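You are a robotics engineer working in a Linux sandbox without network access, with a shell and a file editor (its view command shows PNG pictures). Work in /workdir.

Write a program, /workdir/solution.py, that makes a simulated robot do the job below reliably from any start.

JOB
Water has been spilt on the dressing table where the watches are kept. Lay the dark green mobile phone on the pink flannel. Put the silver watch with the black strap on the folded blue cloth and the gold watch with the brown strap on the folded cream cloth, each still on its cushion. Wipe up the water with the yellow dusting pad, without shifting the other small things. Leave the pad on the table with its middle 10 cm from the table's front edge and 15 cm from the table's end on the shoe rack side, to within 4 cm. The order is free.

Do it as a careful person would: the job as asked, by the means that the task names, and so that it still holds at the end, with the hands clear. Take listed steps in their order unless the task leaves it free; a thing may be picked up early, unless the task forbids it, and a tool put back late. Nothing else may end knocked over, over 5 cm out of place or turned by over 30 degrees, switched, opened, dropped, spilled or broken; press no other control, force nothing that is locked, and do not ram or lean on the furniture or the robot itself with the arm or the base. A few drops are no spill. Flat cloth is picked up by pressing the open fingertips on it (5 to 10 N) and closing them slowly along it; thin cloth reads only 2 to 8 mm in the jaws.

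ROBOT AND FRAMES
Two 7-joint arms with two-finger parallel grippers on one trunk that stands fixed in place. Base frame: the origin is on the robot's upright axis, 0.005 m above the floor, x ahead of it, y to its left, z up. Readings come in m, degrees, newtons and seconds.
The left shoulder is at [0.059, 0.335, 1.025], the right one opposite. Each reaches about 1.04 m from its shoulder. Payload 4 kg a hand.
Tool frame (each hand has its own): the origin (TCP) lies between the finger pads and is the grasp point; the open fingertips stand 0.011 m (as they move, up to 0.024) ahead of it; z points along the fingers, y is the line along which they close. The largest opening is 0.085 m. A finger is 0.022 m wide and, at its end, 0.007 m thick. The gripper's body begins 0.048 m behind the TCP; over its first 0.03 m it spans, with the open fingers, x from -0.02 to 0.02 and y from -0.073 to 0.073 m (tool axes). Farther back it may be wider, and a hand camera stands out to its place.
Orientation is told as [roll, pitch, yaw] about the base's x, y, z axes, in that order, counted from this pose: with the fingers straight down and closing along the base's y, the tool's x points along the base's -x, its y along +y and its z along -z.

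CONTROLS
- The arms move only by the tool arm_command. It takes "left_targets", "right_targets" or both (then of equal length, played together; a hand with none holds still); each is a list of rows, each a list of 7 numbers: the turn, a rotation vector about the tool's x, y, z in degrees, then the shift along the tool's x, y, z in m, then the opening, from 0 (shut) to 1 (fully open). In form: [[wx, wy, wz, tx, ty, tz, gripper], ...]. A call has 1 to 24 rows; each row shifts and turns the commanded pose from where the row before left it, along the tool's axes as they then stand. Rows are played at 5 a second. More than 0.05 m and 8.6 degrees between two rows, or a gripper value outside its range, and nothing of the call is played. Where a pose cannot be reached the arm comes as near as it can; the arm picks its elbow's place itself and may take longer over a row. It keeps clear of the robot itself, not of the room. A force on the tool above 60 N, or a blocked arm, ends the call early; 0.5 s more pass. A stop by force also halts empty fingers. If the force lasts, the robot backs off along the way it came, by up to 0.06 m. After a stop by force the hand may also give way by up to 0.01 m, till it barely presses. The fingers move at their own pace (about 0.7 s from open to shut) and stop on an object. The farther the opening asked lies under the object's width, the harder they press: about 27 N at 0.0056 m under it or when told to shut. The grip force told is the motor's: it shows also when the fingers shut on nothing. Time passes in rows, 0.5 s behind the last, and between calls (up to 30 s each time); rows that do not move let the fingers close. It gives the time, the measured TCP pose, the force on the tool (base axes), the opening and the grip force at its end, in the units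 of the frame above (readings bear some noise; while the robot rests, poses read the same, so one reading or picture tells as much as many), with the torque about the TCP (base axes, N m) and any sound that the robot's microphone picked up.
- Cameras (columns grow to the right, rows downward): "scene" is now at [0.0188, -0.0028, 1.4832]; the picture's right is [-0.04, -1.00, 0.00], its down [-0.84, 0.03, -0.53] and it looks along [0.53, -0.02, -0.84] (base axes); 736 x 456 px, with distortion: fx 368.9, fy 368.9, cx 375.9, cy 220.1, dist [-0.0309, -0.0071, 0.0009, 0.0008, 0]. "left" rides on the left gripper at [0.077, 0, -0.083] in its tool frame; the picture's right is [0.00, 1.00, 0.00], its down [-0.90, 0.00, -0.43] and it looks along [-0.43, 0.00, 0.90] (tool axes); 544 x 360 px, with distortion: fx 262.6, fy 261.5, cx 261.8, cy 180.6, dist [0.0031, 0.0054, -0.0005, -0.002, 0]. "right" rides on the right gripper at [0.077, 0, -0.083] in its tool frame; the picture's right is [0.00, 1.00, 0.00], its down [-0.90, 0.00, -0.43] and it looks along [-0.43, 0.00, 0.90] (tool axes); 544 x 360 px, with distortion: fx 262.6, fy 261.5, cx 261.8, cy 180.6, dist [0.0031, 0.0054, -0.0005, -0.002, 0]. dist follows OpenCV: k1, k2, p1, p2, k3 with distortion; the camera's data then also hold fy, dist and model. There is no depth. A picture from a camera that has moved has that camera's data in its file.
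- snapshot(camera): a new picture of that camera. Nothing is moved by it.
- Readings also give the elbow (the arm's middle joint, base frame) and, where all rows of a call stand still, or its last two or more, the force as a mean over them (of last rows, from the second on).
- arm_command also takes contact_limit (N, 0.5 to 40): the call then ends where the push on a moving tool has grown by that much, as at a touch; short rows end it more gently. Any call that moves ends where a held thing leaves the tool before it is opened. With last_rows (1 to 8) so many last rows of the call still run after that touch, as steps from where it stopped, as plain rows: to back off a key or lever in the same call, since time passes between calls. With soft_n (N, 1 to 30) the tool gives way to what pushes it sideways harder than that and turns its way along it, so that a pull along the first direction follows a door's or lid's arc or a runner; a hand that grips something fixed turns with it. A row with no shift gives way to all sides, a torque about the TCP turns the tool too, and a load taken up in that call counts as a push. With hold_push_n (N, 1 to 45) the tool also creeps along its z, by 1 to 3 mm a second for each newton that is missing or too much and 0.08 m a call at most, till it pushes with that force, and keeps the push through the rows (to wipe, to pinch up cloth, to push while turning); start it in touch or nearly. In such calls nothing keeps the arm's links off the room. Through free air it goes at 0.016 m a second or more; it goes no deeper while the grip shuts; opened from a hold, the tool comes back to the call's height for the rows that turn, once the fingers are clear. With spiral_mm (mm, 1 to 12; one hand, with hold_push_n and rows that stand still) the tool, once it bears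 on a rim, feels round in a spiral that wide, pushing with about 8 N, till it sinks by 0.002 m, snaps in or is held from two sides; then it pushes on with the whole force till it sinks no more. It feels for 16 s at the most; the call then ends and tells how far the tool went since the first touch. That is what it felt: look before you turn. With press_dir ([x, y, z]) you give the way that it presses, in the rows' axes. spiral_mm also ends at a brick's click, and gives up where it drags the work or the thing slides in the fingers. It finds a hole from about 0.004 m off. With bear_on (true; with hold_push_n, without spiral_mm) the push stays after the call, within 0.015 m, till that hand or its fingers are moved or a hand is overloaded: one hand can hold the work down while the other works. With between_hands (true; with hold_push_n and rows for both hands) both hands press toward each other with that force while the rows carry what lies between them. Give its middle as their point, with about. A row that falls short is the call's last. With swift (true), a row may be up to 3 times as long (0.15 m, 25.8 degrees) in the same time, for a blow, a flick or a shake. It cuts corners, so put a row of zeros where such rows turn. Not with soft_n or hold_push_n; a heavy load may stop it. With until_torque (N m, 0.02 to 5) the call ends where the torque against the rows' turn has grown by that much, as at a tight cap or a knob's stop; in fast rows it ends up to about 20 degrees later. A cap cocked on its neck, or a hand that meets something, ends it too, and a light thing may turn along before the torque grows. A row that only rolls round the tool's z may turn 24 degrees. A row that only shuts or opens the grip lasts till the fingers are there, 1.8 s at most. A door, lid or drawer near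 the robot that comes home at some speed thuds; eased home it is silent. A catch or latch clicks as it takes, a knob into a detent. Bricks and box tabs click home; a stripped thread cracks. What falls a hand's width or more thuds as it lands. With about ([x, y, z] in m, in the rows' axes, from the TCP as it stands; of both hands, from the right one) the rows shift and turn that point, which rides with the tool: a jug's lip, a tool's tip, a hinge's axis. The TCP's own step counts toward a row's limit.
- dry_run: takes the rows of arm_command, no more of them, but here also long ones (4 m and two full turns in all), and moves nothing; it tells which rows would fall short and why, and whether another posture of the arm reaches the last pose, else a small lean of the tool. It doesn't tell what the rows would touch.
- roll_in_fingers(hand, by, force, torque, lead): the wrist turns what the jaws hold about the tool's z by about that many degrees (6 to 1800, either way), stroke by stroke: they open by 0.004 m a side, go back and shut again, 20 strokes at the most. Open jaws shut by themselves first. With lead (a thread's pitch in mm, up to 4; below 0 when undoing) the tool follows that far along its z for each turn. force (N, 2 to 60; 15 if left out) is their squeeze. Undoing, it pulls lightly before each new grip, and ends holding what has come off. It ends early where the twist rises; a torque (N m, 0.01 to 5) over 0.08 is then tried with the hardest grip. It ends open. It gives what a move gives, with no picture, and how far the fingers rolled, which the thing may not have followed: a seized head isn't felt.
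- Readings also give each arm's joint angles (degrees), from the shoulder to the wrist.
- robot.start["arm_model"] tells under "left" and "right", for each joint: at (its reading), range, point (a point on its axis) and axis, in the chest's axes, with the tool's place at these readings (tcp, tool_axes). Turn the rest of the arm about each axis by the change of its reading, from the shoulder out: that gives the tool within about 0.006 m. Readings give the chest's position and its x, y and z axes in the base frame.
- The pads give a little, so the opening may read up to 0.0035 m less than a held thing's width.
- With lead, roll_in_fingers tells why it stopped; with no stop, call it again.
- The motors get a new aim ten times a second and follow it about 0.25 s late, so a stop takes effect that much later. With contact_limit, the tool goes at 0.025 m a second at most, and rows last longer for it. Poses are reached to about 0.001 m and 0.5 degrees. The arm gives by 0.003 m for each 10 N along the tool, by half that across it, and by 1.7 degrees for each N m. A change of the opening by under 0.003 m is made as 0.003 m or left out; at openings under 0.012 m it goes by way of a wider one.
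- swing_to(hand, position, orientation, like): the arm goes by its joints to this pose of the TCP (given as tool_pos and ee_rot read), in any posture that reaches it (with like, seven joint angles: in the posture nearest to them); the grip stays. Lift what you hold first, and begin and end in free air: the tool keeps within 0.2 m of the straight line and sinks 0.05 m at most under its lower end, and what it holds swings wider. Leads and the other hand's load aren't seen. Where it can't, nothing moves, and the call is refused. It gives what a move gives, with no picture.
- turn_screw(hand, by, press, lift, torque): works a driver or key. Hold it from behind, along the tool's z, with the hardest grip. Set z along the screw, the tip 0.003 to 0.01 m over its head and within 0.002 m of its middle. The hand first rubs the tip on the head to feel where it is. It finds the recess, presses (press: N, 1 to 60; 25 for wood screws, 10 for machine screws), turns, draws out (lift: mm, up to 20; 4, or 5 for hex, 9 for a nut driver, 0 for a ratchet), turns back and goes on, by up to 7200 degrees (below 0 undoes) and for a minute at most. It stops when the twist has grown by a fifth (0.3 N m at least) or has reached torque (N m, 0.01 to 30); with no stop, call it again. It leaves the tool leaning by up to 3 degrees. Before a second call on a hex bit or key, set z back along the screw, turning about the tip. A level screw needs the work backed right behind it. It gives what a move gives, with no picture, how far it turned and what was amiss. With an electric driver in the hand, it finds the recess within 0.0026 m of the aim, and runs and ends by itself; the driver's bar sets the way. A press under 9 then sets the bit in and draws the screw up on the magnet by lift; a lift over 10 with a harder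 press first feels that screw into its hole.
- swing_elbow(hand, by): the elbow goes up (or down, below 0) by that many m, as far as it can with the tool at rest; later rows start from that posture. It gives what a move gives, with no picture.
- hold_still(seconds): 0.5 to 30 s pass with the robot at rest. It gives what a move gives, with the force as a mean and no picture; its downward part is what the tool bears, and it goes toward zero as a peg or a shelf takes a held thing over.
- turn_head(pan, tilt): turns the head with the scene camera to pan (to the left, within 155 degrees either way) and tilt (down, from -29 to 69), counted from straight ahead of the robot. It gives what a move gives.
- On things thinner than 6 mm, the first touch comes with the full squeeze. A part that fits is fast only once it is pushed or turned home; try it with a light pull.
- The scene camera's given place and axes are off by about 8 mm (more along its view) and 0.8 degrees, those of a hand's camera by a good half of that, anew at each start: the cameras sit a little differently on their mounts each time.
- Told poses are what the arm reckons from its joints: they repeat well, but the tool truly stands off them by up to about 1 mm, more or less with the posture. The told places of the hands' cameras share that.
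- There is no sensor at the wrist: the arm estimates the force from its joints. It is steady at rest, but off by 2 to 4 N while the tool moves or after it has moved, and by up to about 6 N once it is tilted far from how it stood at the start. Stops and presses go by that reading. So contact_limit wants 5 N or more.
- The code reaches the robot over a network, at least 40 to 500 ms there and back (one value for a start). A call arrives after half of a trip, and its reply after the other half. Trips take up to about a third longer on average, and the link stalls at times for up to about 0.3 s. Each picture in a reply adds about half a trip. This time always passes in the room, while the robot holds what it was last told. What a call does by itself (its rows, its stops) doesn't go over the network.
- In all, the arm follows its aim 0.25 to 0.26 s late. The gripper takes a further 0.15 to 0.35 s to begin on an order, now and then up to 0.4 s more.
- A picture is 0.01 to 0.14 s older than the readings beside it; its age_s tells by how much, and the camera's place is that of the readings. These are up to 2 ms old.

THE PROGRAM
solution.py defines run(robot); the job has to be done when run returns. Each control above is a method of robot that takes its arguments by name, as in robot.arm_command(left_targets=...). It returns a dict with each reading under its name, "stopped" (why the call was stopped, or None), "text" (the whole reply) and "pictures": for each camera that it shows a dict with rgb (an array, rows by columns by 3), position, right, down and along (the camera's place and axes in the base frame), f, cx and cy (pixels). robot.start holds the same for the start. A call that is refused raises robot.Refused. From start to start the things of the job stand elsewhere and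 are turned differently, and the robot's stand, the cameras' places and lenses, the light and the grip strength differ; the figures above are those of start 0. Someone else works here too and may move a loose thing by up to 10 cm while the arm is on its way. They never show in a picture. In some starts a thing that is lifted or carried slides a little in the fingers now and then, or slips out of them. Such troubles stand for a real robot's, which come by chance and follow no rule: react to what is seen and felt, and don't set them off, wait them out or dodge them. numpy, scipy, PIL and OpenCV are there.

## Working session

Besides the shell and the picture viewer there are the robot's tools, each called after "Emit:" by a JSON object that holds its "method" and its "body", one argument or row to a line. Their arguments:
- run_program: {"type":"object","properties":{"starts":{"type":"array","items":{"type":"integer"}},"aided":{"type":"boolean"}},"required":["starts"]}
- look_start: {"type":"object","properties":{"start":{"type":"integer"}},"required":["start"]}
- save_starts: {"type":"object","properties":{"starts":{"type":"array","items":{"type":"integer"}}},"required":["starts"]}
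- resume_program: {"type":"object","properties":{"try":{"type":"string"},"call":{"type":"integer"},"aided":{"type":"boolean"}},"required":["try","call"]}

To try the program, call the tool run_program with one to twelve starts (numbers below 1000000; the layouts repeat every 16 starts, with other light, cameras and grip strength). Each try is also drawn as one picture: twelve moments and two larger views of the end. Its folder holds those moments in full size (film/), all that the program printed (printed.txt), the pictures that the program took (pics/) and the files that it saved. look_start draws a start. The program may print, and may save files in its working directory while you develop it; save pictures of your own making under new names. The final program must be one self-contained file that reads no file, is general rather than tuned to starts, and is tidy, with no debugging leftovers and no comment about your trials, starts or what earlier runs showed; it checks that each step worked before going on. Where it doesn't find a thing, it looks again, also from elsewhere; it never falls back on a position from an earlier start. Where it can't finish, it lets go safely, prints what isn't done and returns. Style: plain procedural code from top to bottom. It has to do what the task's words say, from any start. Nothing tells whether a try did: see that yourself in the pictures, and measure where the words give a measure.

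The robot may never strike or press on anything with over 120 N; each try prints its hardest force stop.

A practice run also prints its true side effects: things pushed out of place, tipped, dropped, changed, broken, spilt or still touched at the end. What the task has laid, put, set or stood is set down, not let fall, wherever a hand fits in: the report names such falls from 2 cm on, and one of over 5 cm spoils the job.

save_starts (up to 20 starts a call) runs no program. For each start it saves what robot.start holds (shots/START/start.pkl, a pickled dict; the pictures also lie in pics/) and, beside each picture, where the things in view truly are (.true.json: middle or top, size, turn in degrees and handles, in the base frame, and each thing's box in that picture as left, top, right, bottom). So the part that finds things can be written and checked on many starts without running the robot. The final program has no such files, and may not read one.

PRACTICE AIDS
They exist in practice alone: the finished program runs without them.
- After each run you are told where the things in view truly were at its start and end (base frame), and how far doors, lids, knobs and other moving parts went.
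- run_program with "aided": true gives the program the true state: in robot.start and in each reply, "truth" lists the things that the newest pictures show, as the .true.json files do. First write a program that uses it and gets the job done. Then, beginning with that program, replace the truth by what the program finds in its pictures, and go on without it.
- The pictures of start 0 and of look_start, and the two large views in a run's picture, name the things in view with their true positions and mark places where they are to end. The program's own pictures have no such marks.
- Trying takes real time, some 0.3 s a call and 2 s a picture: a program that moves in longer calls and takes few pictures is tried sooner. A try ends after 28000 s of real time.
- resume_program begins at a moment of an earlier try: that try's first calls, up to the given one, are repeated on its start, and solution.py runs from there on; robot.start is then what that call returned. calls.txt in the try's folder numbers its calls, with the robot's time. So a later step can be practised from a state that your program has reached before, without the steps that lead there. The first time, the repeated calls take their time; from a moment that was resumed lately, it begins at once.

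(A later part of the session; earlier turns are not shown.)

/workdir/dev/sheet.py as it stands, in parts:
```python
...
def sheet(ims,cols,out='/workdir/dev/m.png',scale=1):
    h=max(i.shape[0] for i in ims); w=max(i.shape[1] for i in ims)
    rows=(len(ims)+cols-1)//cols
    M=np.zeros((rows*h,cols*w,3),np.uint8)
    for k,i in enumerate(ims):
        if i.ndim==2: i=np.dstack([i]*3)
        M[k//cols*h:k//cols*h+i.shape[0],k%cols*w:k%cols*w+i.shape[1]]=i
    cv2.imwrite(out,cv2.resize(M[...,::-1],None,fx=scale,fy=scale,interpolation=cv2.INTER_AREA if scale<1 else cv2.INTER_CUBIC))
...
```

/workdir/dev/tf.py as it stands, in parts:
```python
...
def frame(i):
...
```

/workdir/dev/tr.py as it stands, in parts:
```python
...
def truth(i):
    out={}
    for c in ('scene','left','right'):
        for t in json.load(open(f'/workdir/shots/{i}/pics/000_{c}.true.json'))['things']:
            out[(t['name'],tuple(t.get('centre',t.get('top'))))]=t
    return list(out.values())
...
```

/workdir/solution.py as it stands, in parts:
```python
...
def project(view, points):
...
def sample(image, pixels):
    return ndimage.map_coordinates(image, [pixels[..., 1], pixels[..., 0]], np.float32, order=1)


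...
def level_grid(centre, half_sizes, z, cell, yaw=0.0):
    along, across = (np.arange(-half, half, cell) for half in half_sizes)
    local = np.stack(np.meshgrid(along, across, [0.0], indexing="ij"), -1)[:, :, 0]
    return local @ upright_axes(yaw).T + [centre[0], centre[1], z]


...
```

```bash
cd /workdir && sed -n 820,1199p solution.py
```

```text
def swing_home(robot, job, hand):
    """Takes the arm through free air to its parking pose, with the joints far from their ends."""
    pose = PARKED[hand]
    try:
        job["reading"] = robot.swing_to(hand=hand, position=pose[:3].tolist(), like=PARKED_JOINTS,
                                        orientation=(pose[3:] + [0, 0, 180]).tolist())
    except robot.Refused:
        move(robot, job, hand, [pose])


def park(robot, job, hand):
    if np.linalg.norm((pose_of(job, hand) - PARKED[hand])[:3]) > 0.03:
        if move(robot, job, hand, [overhead(job, pose_of(job, hand)), PARKED[hand]]):
            swing_home(robot, job, hand)


def make_way(robot, job, hand):
    park(robot, job, OTHER_HAND[hand])


def fly_to(robot, job, hand, pose):
    """Brings the empty hand over this pose at a safe height, with the other hand out of its way."""
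    make_way(robot, job, hand)
    return move(robot, job, hand, [overhead(job, pose_of(job, hand)), overhead(job, pose)])


def take_view(robot, job, camera):
    view = dict(robot.snapshot(camera=camera)["pictures"][camera], camera=camera)
    view["clear"] = np.ones(view["rgb"].shape[:2], np.float32)
    if camera != "scene":
        view.update(pose=pose_of(job, camera), width=width_of(job, camera))
        if camera not in job["offsets"]:
            offset, sureness = camera_offset(view)
            if sureness > 0.6:
                job["offsets"][camera] = offset
        axes = tool_axes(view["pose"])
        view["position"] = view["position"] + axes @ job["offsets"].get(camera, np.zeros(3))
        view["clear"] -= outline(view, gripper_shape(view["width"]), view["pose"][:3], axes, 0.002)
    add_colours(job, view)
    return view


def hand_for(point):
    return "left" if point[1] > -0.04 else "right"


def look_down(robot, job, hand, point, height=0.27):
    """A view of this point from that high over it, or from as nearly over it as the arm reaches."""
    for slant in range(0, 31, 3):
        pose = np.array([0, 0, 0, 0, CAMERA_LEAN + slant, 0])
        pose[5] = bearing(point[:2] - SHOULDERS[hand][:2]) * min(1, slant / 6)
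        back = height * np.tan(np.radians(slant)) * unit(pose[5])
        pose[:3] = [*point[:2] - back, job["table"][2] + height] - tool_axes(pose) @ CAMERA_ON_HAND
        if too_far(job, hand, pose) < 0:
            break
    job["openings"][hand] = OPEN
    fly_to(robot, job, hand, pose)
    return take_view(robot, job, hand)


def note_places(job, views, names, least_seen=0.35):
    """Renews the places of those of the named things that the views show, and gives their names."""
    found = []
    for name in names:
        if name not in WATCHES:
            place = find_thing(job, views, name, least_seen)
            if place is not None:
                job["places"][name] = place
                found.append(name)
    if set(names) & set(WATCHES):
        watches = find_watches(job, [view for view in views if view["camera"] != "scene"])
        job["places"].update(watches)
        found += watches
    return found


def feel_table(robot, job):
    """Finds the height of the table's top with the shut fingertips, at a free spot."""
    spots = np.array([[*from_table(job, depth, length), job["table"][2] + tip_reach(0), 0, 0, 0]
                      for depth in (0.06, 0.13) for length in (0.06, 0.12, 0.18)])
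    pose = spots[hand_gaps(spots, 0, obstacles_but(job)).argmax()]
    job["openings"]["right"] = 0
    fly_to(robot, job, "right", pose)
    touched = (move(robot, job, "right", [raised(pose, 0.035)], 0.02)
               and not feel_to(robot, job, "right", raised(pose, -0.03)))
    play(robot, job, "right", [[0] * 7] * 16, hold_push_n=6)
    job["table"][2] = pose_of(job, "right")[2] - tip_reach(0)
    rise(robot, job, "right")
    return touched


def survey(robot, job, standpoints=SURVEY, height=0.38):
    """Views of the whole work area from the two hands."""
    return [look_down(robot, job, hand, from_table(job, depth, length), height)
            for hand, depth, length in standpoints]


def overview(robot, job):
    """A view from the head, with both hands parked."""
    for hand in PARKED:
        park(robot, job, hand)
    return take_view(robot, job, "scene")


def get_bearings(robot, job):
    """Finds the table, the height of its top and the things on it."""
    for hand in PARKED:
        swing_home(robot, job, hand)
    for pan, tilt in ((0, 48), (-15, 40), (10, 56)):
        job["reading"] = robot.turn_head(pan=pan, tilt=tilt)
        from_head = overview(robot, job)
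        if find_table(job, [from_head], 0.2, 20):
            break
    else:
        return False
    views = survey(robot, job)
    find_table(job, views, 0.06, 4)
    note_places(job, views, ("sponge", "pad", "phone", "flannel"))
    if not (feel_table(robot, job) and find_table(job, views, 0.03, 2)):
        return False
    note_places(job, [*views, from_head], SHAPES, 0.12)
    job["puddle"] = find_water(job, views)
    return True


# ---------------------------------------------------------------- moving things

def note_around(job, view, name):
    """Renews the places of a thing and of its neighbours in full view; whether it was seen."""
    found = note_places(job, [view], [other for other in LOOSE if other != name], 0.75)
    return name in (found if name in WATCHES else note_places(job, [view], [name]))


def look_closely(robot, job, name):
    """Whether a look from straight above shows the thing; follows it if it has been moved."""
    for height in (0.27, 0.29, 0.33) if name in job["places"] else ():
        before = job["places"][name]
        view = look_down(robot, job, hand_for(before), before, height)
        if note_around(job, view, name) and apart(job["places"][name], before) < 0.04:
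            return True
    return False


def search(robot, job):
    """Looks the table over from new standpoints, for something that is missing."""
    note_places(job, [*survey(robot, job, SEARCH, 0.33), overview(robot, job)], LOOSE, 0.12)


def locate(robot, job, name):
    if look_closely(robot, job, name):
        return True
    search(robot, job)
    return look_closely(robot, job, name)


def in_place(job, name):
    place = job["places"][name]
    if name == "pad":
        return apart(place, goal_of(job, name)) < 0.015
    box = SHAPES[name][0]
    corners = np.array(list(itertools.product(box[:2], box[2:4], [0]))) @ upright_axes(place[3]).T
    return MATS[name] in job["places"] and all(
        depth_inside(job, MATS[name], place[:3] + corner) > -0.003 for corner in corners)


def choose_plan(robot, job, name, spot, most=FORBIDDEN):
    """A grasp costing at most this much, with which the arm can bring the thing to the spot."""
    hand, place = "left" if name in WATCHES else "right", job["places"][name]
    for grasp in plan_grasps(job, hand, name):
        goal = plan_release(job, name, grasp, spot)
        if grasp["cost"] < most and goal is not None:
            poses = [overhead(job, grasp["pose"]), *holding_poses(grasp, np.array([place, goal]))]
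            if in_reach(robot, job, hand, poses):
                return grasp
    return None


def approach(robot, job, name, grasp):
    """Brings the open hand just over its grasp; the pose to go to, or None if the thing moved."""
    hand, planned = grasp["hand"], job["places"][name]
    job["openings"][hand] = grasp["opening"]
    pose = grasp["pose"]
    if not fly_to(robot, job, hand, pose):
        return None
    for height in (0.09, 0.035):
        if not (feel_to(robot, job, hand, raised(pose, height), 0.005)
                and note_around(job, take_view(robot, job, hand), name)):
            return None
        place = job["places"][name]
        if apart(place, planned) > 0.008 or abs(wrapped(place[3] - planned[3], 180)) > 9:
            return None
        place[3] = planned[3]
        pose = holding_poses(grasp, place)
    return pose


def holds(job, hand, name):
    """Whether the fingers are stopped by something as wide as this thing."""
    least, most = HELD_WIDTHS[name]
    return least < width_of(job, hand) < most and job["reading"][hand + "_grip_force"] > 3


def let_go(robot, job, hand, opening):
    set_fingers(robot, job, hand, opening)
    job["held"] = None
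    rise(robot, job, hand)


def pick_up(robot, job, name, grasp):
    hand = grasp["hand"]
    pose = approach(robot, job, name, grasp)
    if pose is not None:
        feel_to(robot, job, hand, pose, 0.003)
        if pose_of(job, hand)[2] < pose[2] + 0.003:
            set_fingers(robot, job, hand, SQUEEZES[name])
            if holds(job, hand, name):
                job["held"] = name, grasp
                return True
    let_go(robot, job, hand, grasp["opening"])
    return False


def held_place(job, grasp):
    pose = pose_of(job, grasp["hand"])
    yaw = pose[5] + grasp["twist"]
    return np.array([*pose[:3] - upright_axes(yaw) @ grasp["offset"], yaw])


def carry(robot, job, name, grasp, goal):
    """Carries the held thing to just over this place; False if it was lost or there is no way."""
    hand = grasp["hand"]
    if not holds(job, hand, name):
        return False
    route = plan_route(job, name, dict(grasp, opening=width_of(job, hand) + 0.008),
                       held_place(job, grasp) + [0, 0, 0.008, 0], goal + [0, 0, 0.018, 0])
    sag = 0.03 * np.radians(abs(grasp["pose"][3]))
    arrived = route is not None and move(robot, job, hand,
                                         raised(holding_poses(grasp, route), sag), 0.015)
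    job["places"][name] = held_place(job, grasp)
    return arrived and holds(job, hand, name)


def set_down(robot, job, name, grasp):
    """Lowers what the hand still holds until it stands, and lets go."""
    hand, place = grasp["hand"], held_place(job, grasp)
    place[2] = level_at(job, place)
    lowest = raised(holding_poses(grasp, place), -0.005)
    for leeway in (0.0, 0.008):
        if holds(job, hand, name) and held_place(job, grasp)[2] > place[2] + leeway:
            feel_to(robot, job, hand, lowest)
    job["places"][name] = place
    let_go(robot, job, hand, grasp["opening"])


def deliver(robot, job, name, grasp):
    """Carries the held thing to its goal, follows its mat if that has moved, and sets it down."""
    for _ in range(3):
        goal = plan_release(job, name, grasp, goal_of(job, name))
        if goal is None or not carry(robot, job, name, grasp, goal) or name not in MATS:
            break
        note_places(job, [take_view(robot, job, grasp["hand"])], [MATS[name]], 0.15)
        if apart(goal, goal_of(job, name)) < 0.012:
            break
    set_down(robot, job, name, grasp)


def slide_phone(robot, job):
    """Draws the phone out into the open with two fingertips."""
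    plan = plan_slide(job)
    if plan is not None:
        touch, end = plan
        hand = touch["hand"]
        pose = approach(robot, job, "phone", touch)
        if pose is not None:
            feel_to(robot, job, hand, pose)
            if pose_of(job, hand)[2] < pose[2] + 0.004:
                here = pose_of(job, hand)
                move(robot, job, hand, [here] * 5 + [here + holding_poses(touch, end) - pose],
                     0.008, hold_push_n=12)
                job["places"]["phone"] = end
        rise(robot, job, hand)


def relocate(robot, job, name):
    """Brings a thing to where it belongs, until a close look shows it there."""
    mat, knocks = MATS.get(name, name), job["knocks"]
    if mat not in job["places"]:
        search(robot, job)
    for tries in range(8 if mat in job["places"] else 0):
        if job["knocks"] > knocks or not locate(robot, job, name) or in_place(job, name):
            return
        roomy = 5.5 if name == "phone" and tries < 3 else FORBIDDEN
        grasp = choose_plan(robot, job, name, goal_of(job, name), roomy)
        if grasp is None and name == "phone":
            slide_phone(robot, job)
        elif grasp is None:
            return
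        elif pick_up(robot, job, name, grasp):
            deliver(robot, job, name, grasp)


# ---------------------------------------------------------------- the job

def wipe_puddle(robot, job, grasp):
    """Presses the held pad on the table and draws it across the puddle, back and across again."""
    hand, ends = grasp["hand"], plan_stroke(job, grasp, job["puddle"])
    if ends is None or not carry(robot, job, "pad", grasp, ends[0]):
        return False
    near, far = holding_poses(grasp, np.array(ends))
    feel_to(robot, job, hand, near)
    for pose in (far, near, far):
        pose[2] = pose_of(job, hand)[2]
        move(robot, job, hand, [pose], 0.008, hold_push_n=6)
        if not holds(job, hand, "pad"):
            return False
    return True


def wipe_up(robot, job):
    """Wipes, lays the pad aside and looks at the spot with both hands, until it is dry."""
    if job["puddle"] is None:
        job["puddle"] = find_water(job, survey(robot, job, SEARCH, 0.28))
    if job["puddle"] is None:
        job["puddle"] = find_water(job, [overview(robot, job)])
    for _ in range(6):
        if job["puddle"] is None or not locate(robot, job, "pad"):
            return
        spot = job["puddle"].mean(0)
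        grasp = choose_plan(robot, job, "pad", goal_of(job, "pad"))
        if grasp is None or plan_stroke(job, grasp, job["puddle"]) is None:
            return
        if pick_up(robot, job, "pad", grasp):
            wiped = wipe_puddle(robot, job, grasp)
            deliver(robot, job, "pad", grasp)
            if wiped:
                job["wiped"] = True
                job["puddle"] = find_water(job, [look_down(robot, job, hand, spot)
                                                 for hand in ("right", "left")])


def inspect(robot, job):
    """Surveys the table anew and tells which steps it does not show as done."""
    views = survey(robot, job)
    found = note_places(job, [*views, overview(robot, job)], LOOSE)
    job["puddle"] = find_water(job, views)
    done = [name for name in SQUEEZES
            if (name in found or look_closely(robot, job, name)) and in_place(job, name)]
    if job["wiped"] and job["puddle"] is None:
        done.append("water")
    return [step for step in STEPS if step not in done]


def attempt(robot, job, step):
    """Tries one step; if the robot refuses a call, what the hand holds is set down."""
    try:
        if step == "water":
            wipe_up(robot, job)
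        else:
            relocate(robot, job, step)
    except robot.Refused as refusal:
        print("Refused while", STEPS[step] + ":", refusal)
        if job["held"]:
            set_down(robot, job, *job["held"])


def run(robot):
    job = {"reading": robot.start, "openings": {"left": OPEN, "right": OPEN}, "held": None,
           "table": np.array(TABLE_SEARCH), "places": {},
           "whites": {}, "offsets": {}, "puddle": None, "wiped": False, "knocks": 0}
    undone = list(STEPS)
    rounds = 3 if get_bearings(robot, job) else 0
    while undone and rounds:
        for step in undone:
            attempt(robot, job, step)
        undone, rounds = inspect(robot, job), rounds - 1
    for hand in PARKED:
        park(robot, job, hand)
    for step in undone:
        print("Not done:", STEPS[step])
```

View /workdir/runs/017_start1600/film.png

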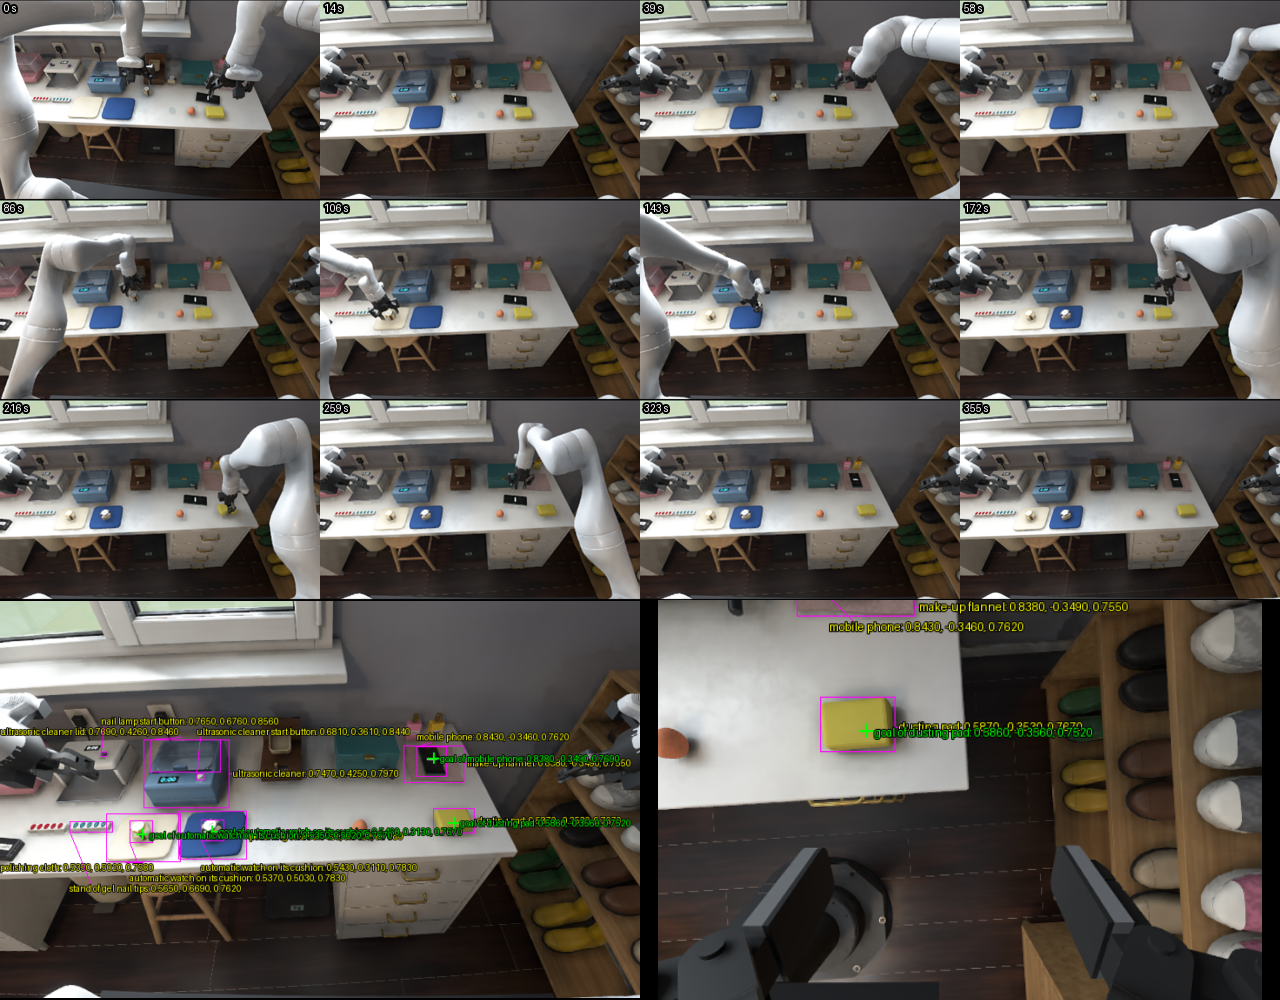

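```bash
cd /workdir && cat dev/t2.py | head -60; cat dev/tf.py; cat dev/tr.py; cat dev/sheet.py; cat runs/017_start1600/calls.txt | head -60; cat runs/017_start1600/printed.txt
```

```text
import sys,time
sys.path.insert(0,'/workdir/dev')
exec(open('/workdir/dev/p1.py').read()+open('/workdir/dev/p2.py').read())
from tr import truth
from tf import frame
np.set_printoptions(suppress=True,linewidth=200)
def mkjob(s):
    o,yaw,R=frame(s%16); T=truth(s%16); y=np.degrees(yaw); z=0.76
    g=lambda n:[np.array([*t['centre'][:2],z,t.get('yaw',y)]) for t in T if t['name'].endswith(n)]
    cl=sorted(g('polishing cloth'),key=lambda a:a[1]); W=g('cushion'); f=lambda u,v:np.array([*(o+R@[u,v]),z,y])
    return dict(puddle=level_grid(f(.087,.495),(.025,.02),z,.0015,y).reshape(-1,3),table=f(-.015,-.02),places={'jewel box':f(.355,.35),'watch winder':f(.365,.62),'cleaner':f(.291,.9),'sponge':g('sponge')[0],'pad':g('pad')[0],'phone':g('phone')[0],'blue cloth':cl[0],'cream cloth':cl[1],'flannel':g('flannel')[0],'silver watch':W[0],'gold watch':W[1]})
if __name__=='__main__':
  for s in range(16):
    job=mkjob(s)
    for n,h in (('gold watch','left'),('silver watch','left'),('pad','right'),('phone','right')):
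        if n=='phone':
            G=plan_grasps(job,h,n)
            if not G or G[0]['cost']>5.5:
                t0=time.time(); sl=plan_slide(job)
                sl or print(s,'slide',sl and (sl[0]['hand'],sl[0]['pose'][3:].round(),((sl[1]-job['places'][n])*[1000,1000,1,1]).round()),round(time.time()-t0,1))
                if sl: job['places'][n]=sl[1]
        t0=time.time(); G=plan_grasps(job,h,n); t1=time.time(); rel=None
        for gr in G:
            rel=plan_release(job,n,gr,goal_of(job,n))
            if rel is not None: break
        if rel is None: print(s,n,'NONE',len(G)); continue
        rt=plan_route(job,n,dict(gr,opening=.076) if n=='phone' else gr,job['places'][n]+[0,0,.008,0],rel+[0,0,.018,0]) if len(sys.argv)>1 else None
        if n=='pad': e=plan_stroke(job,gr,job['puddle']); e is None and print(s,'stroke',e); job['puddle']=job['puddle'] if e is None else None
        if n=='phone' and rt is not None: print(s,'phone gap',round(1000*min(carry_gaps(job,n,gr,np.linspace(a,b,9)).min() for a,b in zip(rt,rt[1:]))),'h',round(1000*(rt[:,2].max()-.76)),end='; ')
        if gr['cost']>7 or rt is None: print(s,n[:5],gr['pose'][3:].round(),gr['dbg'],'cost %.1f'%gr['cost'],'t %.1f %.1f'%(t1-t0,time.time()-t1),None if rt is None else (len(rt),round(rt[:,2].max()-.76,3).item()))
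        if rt is None and len(sys.argv)>1: print('  rel',rel,job['places'][n],carry_gaps(job,n,gr,np.array([job['places'][n]+[0,0,.025,0],rel+[0,0,.02,0]])))
        job['places'][n]=rel
import sys; sys.path.insert(0,'/workdir/dev')
from tr import truth
import numpy as np,cv2,pickle
def frame(i):
    T=truth(i)
    g=lambda n:[t for t in T if t['name']==n]
    pad=np.array(g('dusting pad')[0]['centre'][:2]); fl=np.array(g('make-up flannel')[0]['centre'][:2])
    tb=g('dressing table')
    if tb:
        c=np.array(tb[0]['top'][:2]); d=pad-c
        yaw=np.arctan2(d[1],d[0])-np.arctan2(-0.81,-0.195)
    else:
        d=fl-pad; yaw=np.arctan2(d[1],d[0])-np.arctan2(-0.148,0.262)
    R=np.array([[np.cos(yaw),-np.sin(yaw)],[np.sin(yaw),np.cos(yaw)]])
    if not tb: c=pad-R@[-0.195,-0.81]
    return c+R@[-0.27,-1.08],yaw,R
if __name__=='__main__':
  for i in range(16):
    o,yaw,R=frame(i)
    s=pickle.load(open(f'shots/{i}/start.pkl','rb'))
    print('---',i,o.round(3),np.degrees(yaw).round(1),[ (c,p['f'],p['rgb'].shape[:2]) for c,p in s['pictures'].items()])
    row=[]
    for t in sorted(truth(i),key=lambda t:t['name']):
        p=t.get('centre',t.get('top'))
        if i>1 and not any(k in t['name'] for k in ('automatic','phone','polish')) and t['name'] not in('watch winder','musical jewel box'): continue
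        row.append(f"{t['name'][:30] if i<2 else t['name'][:7]} {(R.T@(np.array(p[:2])-o)).round(3)} {round(t['yaw']-np.degrees(yaw)) if 'yaw' in t else ''}")
    print('; '.join(row))
import json,pickle,sys
def truth(i):
    out={}
    for c in ('scene','left','right'):
        for t in json.load(open(f'/workdir/shots/{i}/pics/000_{c}.true.json'))['things']:
            out[(t['name'],tuple(t.get('centre',t.get('top'))))]=t
    return list(out.values())
if __name__=='__main__':
  for i in range(16):
    s=pickle.load(open(f'shots/{i}/start.pkl','rb'))
    print('---',i,s['left_tool_pos'],s['right_tool_pos'],s['head pan, tilt'])
    for t in sorted(truth(i),key=lambda t:t['name']):
        if 'moves' in t: continue
        print('  ',t['name'][:18],t.get('centre',t.get('top')),t.get('size',''),t.get('yaw',''),t.get('top_z',''))
import pickle,sys,cv2,numpy as np
def sheet(ims,cols,out='/workdir/dev/m.png',scale=1):
    h=max(i.shape[0] for i in ims); w=max(i.shape[1] for i in ims)
    rows=(len(ims)+cols-1)//cols
    M=np.zeros((rows*h,cols*w,3),np.uint8)
    for k,i in enumerate(ims):
        if i.ndim==2: i=np.dstack([i]*3)
        M[k//cols*h:k//cols*h+i.shape[0],k%cols*w:k%cols*w+i.shape[1]]=i
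    cv2.imwrite(out,cv2.resize(M[...,::-1],None,fx=scale,fy=scale,interpolation=cv2.INTER_AREA if scale<1 else cv2.INTER_CUBIC))
if __name__=='__main__':
    L=pickle.load(open(sys.argv[1]+'/log.pkl','rb'))
    sheet([l['pic']['rgb'] for l in L if l['cam']!='scene'],int(sys.argv[2]),scale=float(sys.argv[3]))
1 6.1 s swing_to
2 12.5 s swing_to
3 13.8 s turn_head
4 14.0 s snapshot
5 17.2 s arm_command
6 17.5 s snapshot
7 20.3 s arm_command
8 20.5 s snapshot
9 23.8 s arm_command
10 24.0 s snapshot
11 26.3 s arm_command
12 26.5 s snapshot
13 30.6 s arm_command
14 32.5 s swing_to
15 35.8 s arm_command
16 36.1 s snapshot
17 38.7 s arm_command
18 38.9 s snapshot
19 43.9 s arm_command
20 45.9 s arm_command
21 51.8 s arm_command
22 55.7 s arm_command
23 57.9 s arm_command
24 68.2 s arm_command
25 69.8 s swing_to
26 73.4 s arm_command
27 73.6 s snapshot
28 76.5 s dry_run
29 79.4 s arm_command
30 81.7 s arm_command
31 82.0 s snapshot
32 86.2 s arm_command
33 86.4 s snapshot
34 90.7 s arm_command
35 92.5 s arm_command
36 98.4 s arm_command
37 99.9 s arm_command
38 100.1 s snapshot
39 103.5 s arm_command
40 105.7 s arm_command
41 107.6 s arm_command
42 110.1 s arm_command
43 110.4 s snapshot
44 115.6 s arm_command
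45 115.8 s snapshot
46 118.4 s dry_run
47 122.6 s arm_command
48 126.1 s arm_command
49 126.4 s snapshot
50 130.5 s arm_command
51 130.8 s snapshot
52 134.9 s arm_command
53 136.8 s arm_command
54 142.5 s arm_command
55 144.3 s arm_command
56 144.5 s snapshot
57 148.2 s arm_command
58 151.0 s arm_command
59 153.0 s arm_command
60 156.3 s arm_command
```

```bash
cd /workdir && cat > dev/wchk.py <<'EOF'
import sys,glob,json,os,re
sys.path.insert(0,'/workdir/dev'); sys.path.insert(0,'/workdir')
import numpy as np,cv2
import solution as S
from tf import frame
from sheet import sheet
def load(p):
    j=json.load(open(p[:-4]+'.json'))
    v={k:(np.array(x) if isinstance(x,list) else x) for k,x in j.items()}
    v['rgb']=cv2.imread(p)[...,::-1].copy(); return v
def crop(v,c,yaw,half,z=0.755,n=200,stretch=True):
    g=S.level_grid(c,(half,half),z,2*half/n,yaw)[:n,:n][::-1,::-1]
    px=S.project(v,g)
    im=np.stack([S.sample(v['rgb'][...,k].astype(np.float32),px) for k in range(3)],-1)
    if stretch:
        im=cv2.GaussianBlur(im,(0,0),1.0)
        m=np.median(im[n//4:3*n//4,n//4:3*n//4].reshape(-1,3),0)
        im=160+(im/m-1)*600
    return np.clip(im,0,255).astype(np.uint8)
if __name__=='__main__':
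    ims=[]
    for d in sorted(sum([glob.glob(a) for a in sys.argv[1:]],[])):
        s=int(d.split('start')[1]); o,yaw,R=frame(s%16); c=o+R@[.087,.495]
        L=sorted(glob.glob(d+'/pics/*_left.png'))[1:]
        first=load(L[2])
        last=[v for v in map(load,L[4:]) if np.linalg.norm((v['position']-first['position'])[:2])<0.05 and v['position'][2]>first['position'][2]-0.04][-1]
        for v,t in ((first,'before'),(last,'after')):
            im=crop(v,c,np.degrees(yaw),0.10).copy()
            cv2.putText(im,f'{s} {t}',(3,196),0,0.45,(255,0,0),1); ims.append(im)
    sheet(ims,6)
EOF
python3 dev/wchk.py 'runs/017_*'
```

```text
(no output)
```

View /workdir/dev/m.png

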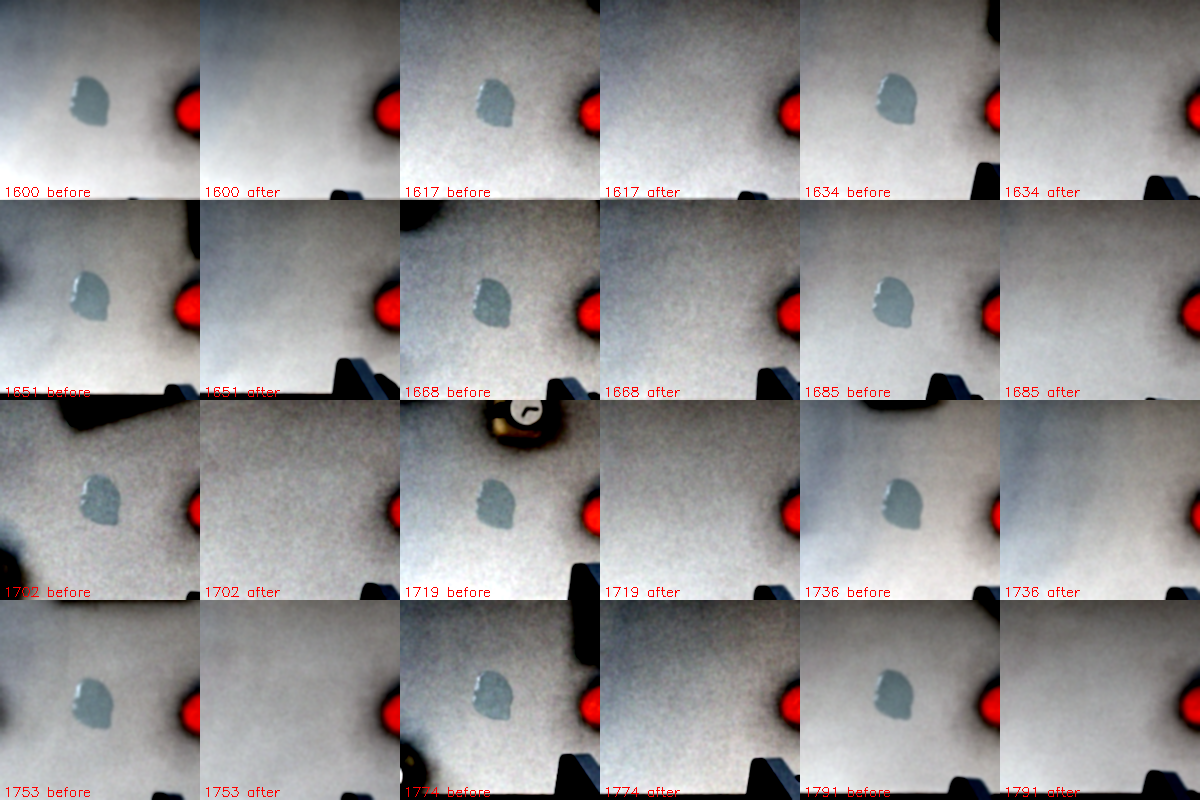

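```bash
cd /workdir && cat > dev/echk.py <<'EOF'
import sys,glob
sys.path.insert(0,'/workdir/dev')
from wchk import *
from tr import truth
ims=[]
for d in sorted(sum([glob.glob(a) for a in sys.argv[1:]],[])):
    s=int(d.split('start')[1]); o,yaw,R=frame(s%16); T=truth(s%16)
    cl=np.mean([t['centre'][:2] for t in T if t['name'].endswith('polishing cloth')],0)
    L=[load(p) for p in sorted(glob.glob(d+'/pics/*_left.png'))[-4:]]
    v=min(L,key=lambda v:np.linalg.norm(v['position'][:2]-cl))
    im=crop(v,cl,np.degrees(yaw),0.2,z=0.77,n=400,stretch=False)[90:310].copy()
    cv2.putText(im,f'{s}',(3,214),0,0.5,(255,0,0),1); ims.append(im)
sheet(ims,3)
ims=[]
for d in sorted(sum([glob.glob(a) for a in sys.argv[1:]],[])):
    im=cv2.imread(d+'/film.png')[600:830,660:1160,::-1].copy()
    cv2.putText(im,d.split('start')[1],(3,224),0,0.5,(255,0,0),1); ims.append(im)
sheet(ims,3,out='/workdir/dev/m2.png',scale=1.25)
EOF
python3 dev/echk.py 'runs/017_*'
```

```text
(no output)
```

View /workdir/dev/m.png

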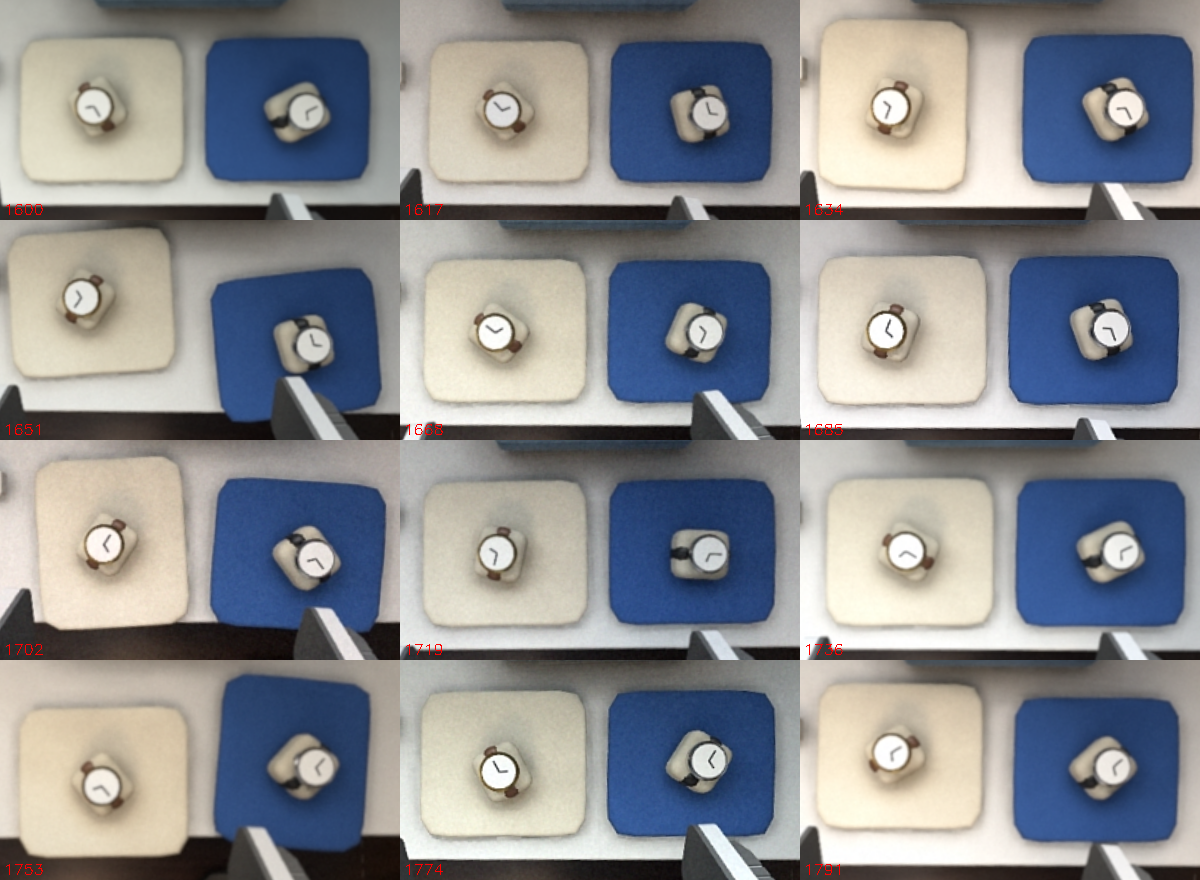

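View /workdir/dev/m2.png

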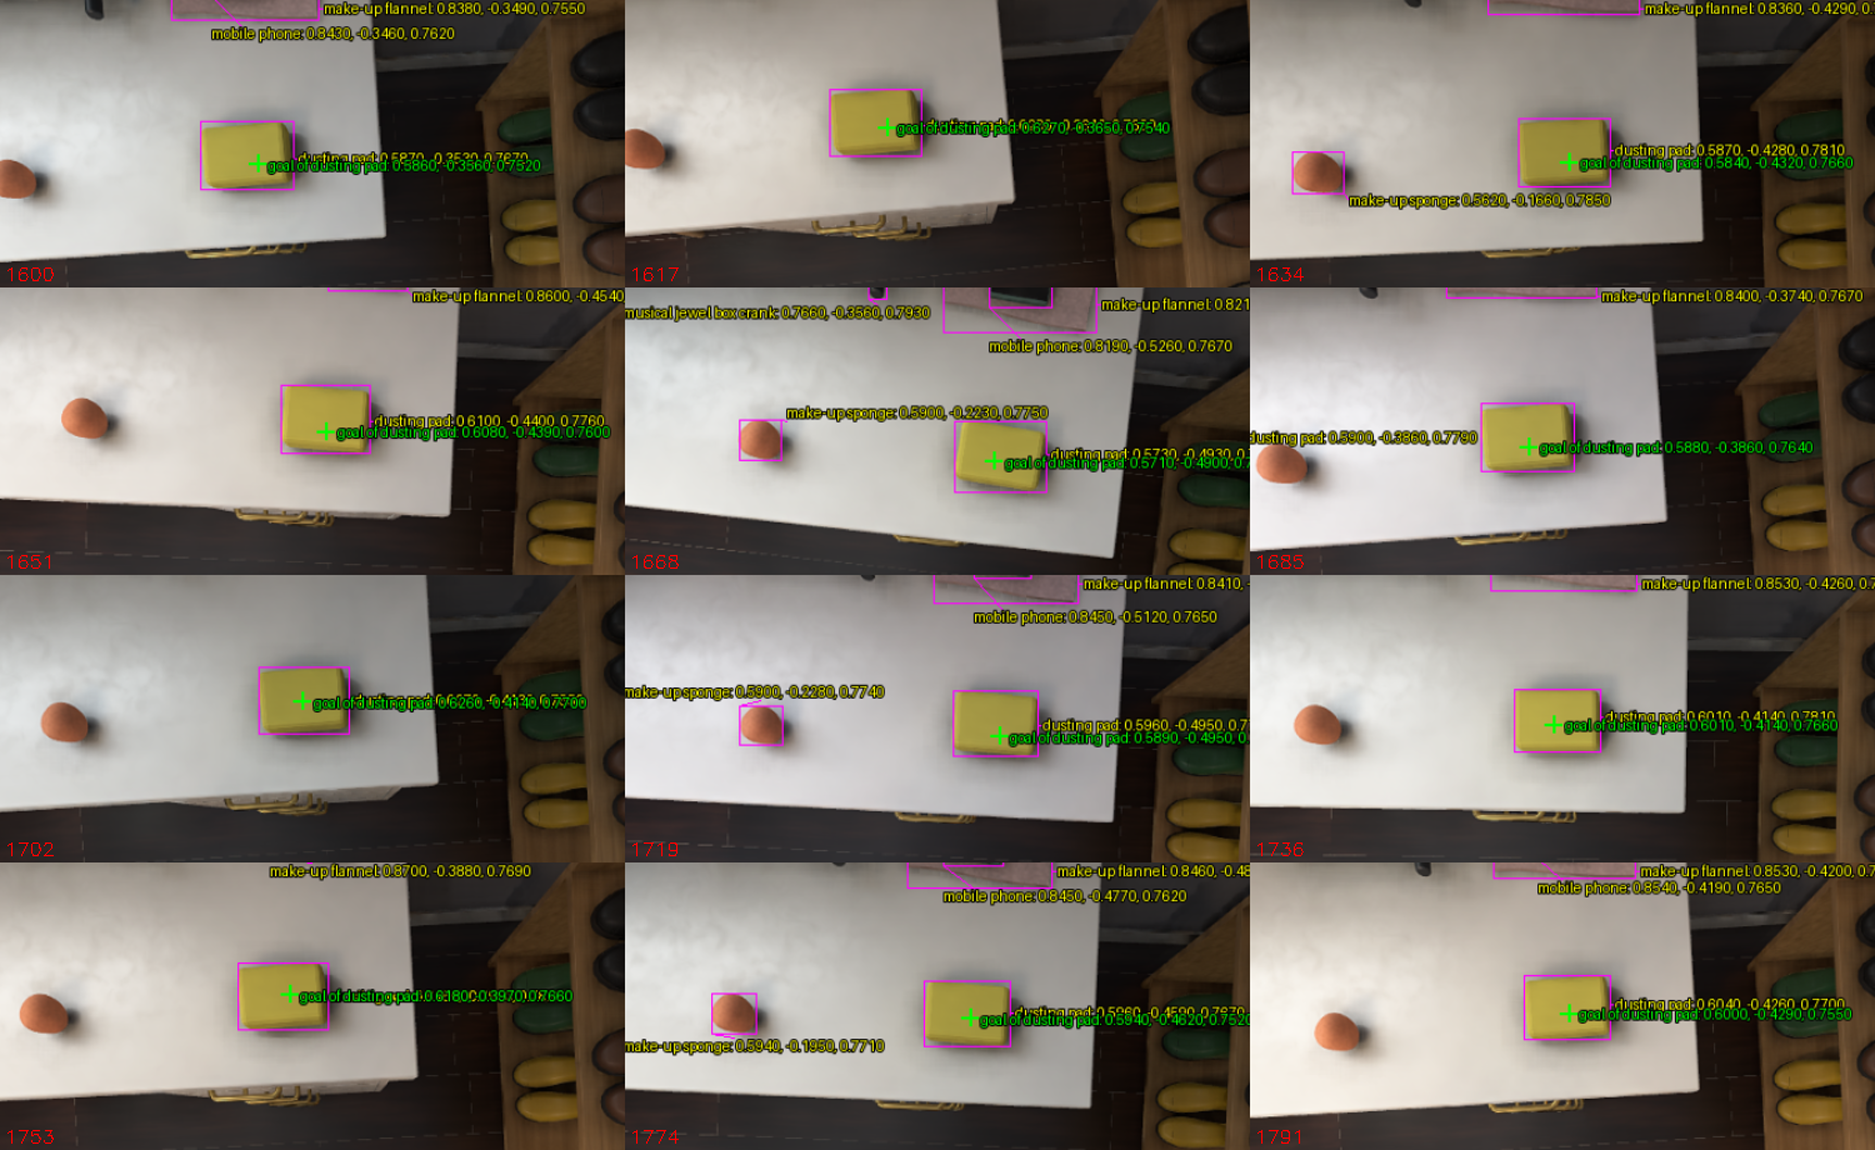

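```bash
cd /workdir && cat > dev/cseq.py <<'EOF'
import sys,glob
for d in sorted(sum([glob.glob(a) for a in sys.argv[1:]],[])):
    pics=sorted(glob.glob(d+'/pics/*.png'))[3:]
    s='';k=0
    for l in open(d+'/calls.txt'):
        w=l.split()
        if len(w)<4: continue
        if w[3]=='snapshot':
            s+=pics[k].split('_')[-1][0].upper(); k+=1
        else: s+={'swing_to':'~','turn_head':'h','arm_command':'.','dry_run':' D'}.get(w[3],'?')
    print(d.split('start')[1],s[24:])
EOF
python3 dev/cseq.py 'runs/017_*'
```

```text
1600 ~.L D..L.L....L....L.L D..L.L....L....L.~.R D..R.R..............R.~.L.~.R.R..R.R....R D..R.R....R....R.~.L.L.L.L.~.R.R.~S
1617 ~.L D..L.L....L....L.L D..L.L...L....L.~.R D..R.R..............R.~.L.~.R.R..R.R....R.R..R.R....R D..R.R....R....R.~.L.L.L.L.~.R.R.~S
1634 R.~ D..L.L...L D..L.L....L....L.L D..L.L...L....L.~.R D..R.R..............R.~.L.~.R.R D..R.R....R....R.~.L.L.L.L.~.R.R.~S
1651 ~.L D..L.L....L....L.L D..L.L...L....L.~.R D..R.R..............R.~.L.~.R.R D..R.R....R....R.~.L.L.L.L.~.R.R.~S
1668 ~.L D..L.L......L D..L.L...L....L.L D..L.L...L....L.~.R D..R.R..............R.~.L.~.R.R D..R.R....R....R.~.L.L.L.L.~.R.R.~S
1685 ~.L D..L.L...L D..L.L....L....L.L D..L.L...L....L.~.R D..R.R..............R.~.L.~.R.R D..R.R....R....R.~.L.L.L.L.~.R.R.~S
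1702 ~.L D..L.L....L....L.L D..L.L...L....L.~.R D.R D..R.R.......R.R..R.R....R D..R.R....R....R.~.L.L.L.L.~.R.R.~S.R D..R.R..............R.~.L.L.L.L.L.~.R.R.~S
1719 ~.L D..L.L....L....L.~.R.~ D..L.L....L....L.~.R D..R.R..............R.~.L.~.R.R..R.R....R D..R.R....R....R.~.L.L.L.L.~.R.R.~S
1736 ~.L D..L.L....L....L.L D..L.L...L....L.~.R D..R.R..............R.~.L.~.R.R D..R.R......R....R.~.L.L.L.L.~.R.R.~S
1753 ~.L D..L.L....L....L.L D...L.L....L....L.~.R D..R.R..............R.~.L.~.R.R..R.R....R D..R.R....R....R.~.L.L.L.L.~.R.R.~S
1774 ~.L D...L.L....L....L.L D..L.L...L....L.~.R D..R.R..............R.~.L.~.R.R D..R.R....R....R.~.L.L.L.L.~.R.R.~S
1791 ~.L D..L.L....L....L.L D..L.L...L....L.~.R D..R.R..............R.~.L.~.R.R D..R.R......R D..R.R......R D..R.R....R....R.~.L.L.L.L.~.R.R.~S
```

```bash
cd /workdir && python3 - <<'EOF'
import sys,glob
sys.path.insert(0,'dev')
from sheet import sheet
import cv2
ims=[]
for s,a,b in ((1634,7,14),(1668,7,14),(1685,7,14)):
    pics=sorted(glob.glob(f'runs/017_start{s}/pics/*.png'))[3:]
    for p in pics[a:a+6]:
        im=cv2.resize(cv2.imread(p)[...,::-1],(544,360)).copy()
        cv2.putText(im,f'{s} '+p.split('/')[-1],(3,20),0,0.7,(255,0,0),2); ims.append(im)
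sheet(ims,6,scale=0.6)
for s in (1634,1668,1685):
    print(s,' | '.join(l.strip() for l in open(f'runs/017_start{s}/calls.txt').readlines()[26:46]))
EOF
```

```text
1634 27 83.2 s swing_to | 28 83.6 s dry_run | 29 89.0 s arm_command | 30 93.1 s arm_command | 31 93.5 s snapshot | 32 97.9 s arm_command | 33 98.3 s snapshot | 34 101.0 s arm_command | 35 103.0 s arm_command | 36 108.5 s arm_command | 37 108.9 s snapshot | 38 111.7 s dry_run | 39 117.5 s arm_command | 40 120.6 s arm_command | 41 121.0 s snapshot | 42 125.5 s arm_command | 43 125.8 s snapshot | 44 130.2 s arm_command | 45 132.2 s arm_command | 46 138.4 s arm_command
1668 27 76.7 s snapshot | 28 79.2 s dry_run | 29 82.6 s arm_command | 30 85.0 s arm_command | 31 85.3 s snapshot | 32 89.6 s arm_command | 33 89.9 s snapshot | 34 94.1 s arm_command | 35 96.2 s arm_command | 36 98.2 s arm_command | 37 100.2 s arm_command | 38 102.0 s arm_command | 39 105.3 s arm_command | 40 105.6 s snapshot | 41 108.4 s dry_run | 42 111.0 s arm_command | 43 113.5 s arm_command | 44 113.9 s snapshot | 45 117.9 s arm_command | 46 118.2 s snapshot
1685 27 74.4 s snapshot | 28 77.1 s dry_run | 29 81.4 s arm_command | 30 83.7 s arm_command | 31 83.9 s snapshot | 32 88.0 s arm_command | 33 88.2 s snapshot | 34 90.6 s arm_command | 35 92.3 s arm_command | 36 95.8 s arm_command | 37 95.9 s snapshot | 38 98.4 s dry_run | 39 103.5 s arm_command | 40 106.8 s arm_command | 41 107.0 s snapshot | 42 111.2 s arm_command | 43 111.4 s snapshot | 44 115.6 s arm_command | 45 117.5 s arm_command | 46 123.8 s arm_command
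```

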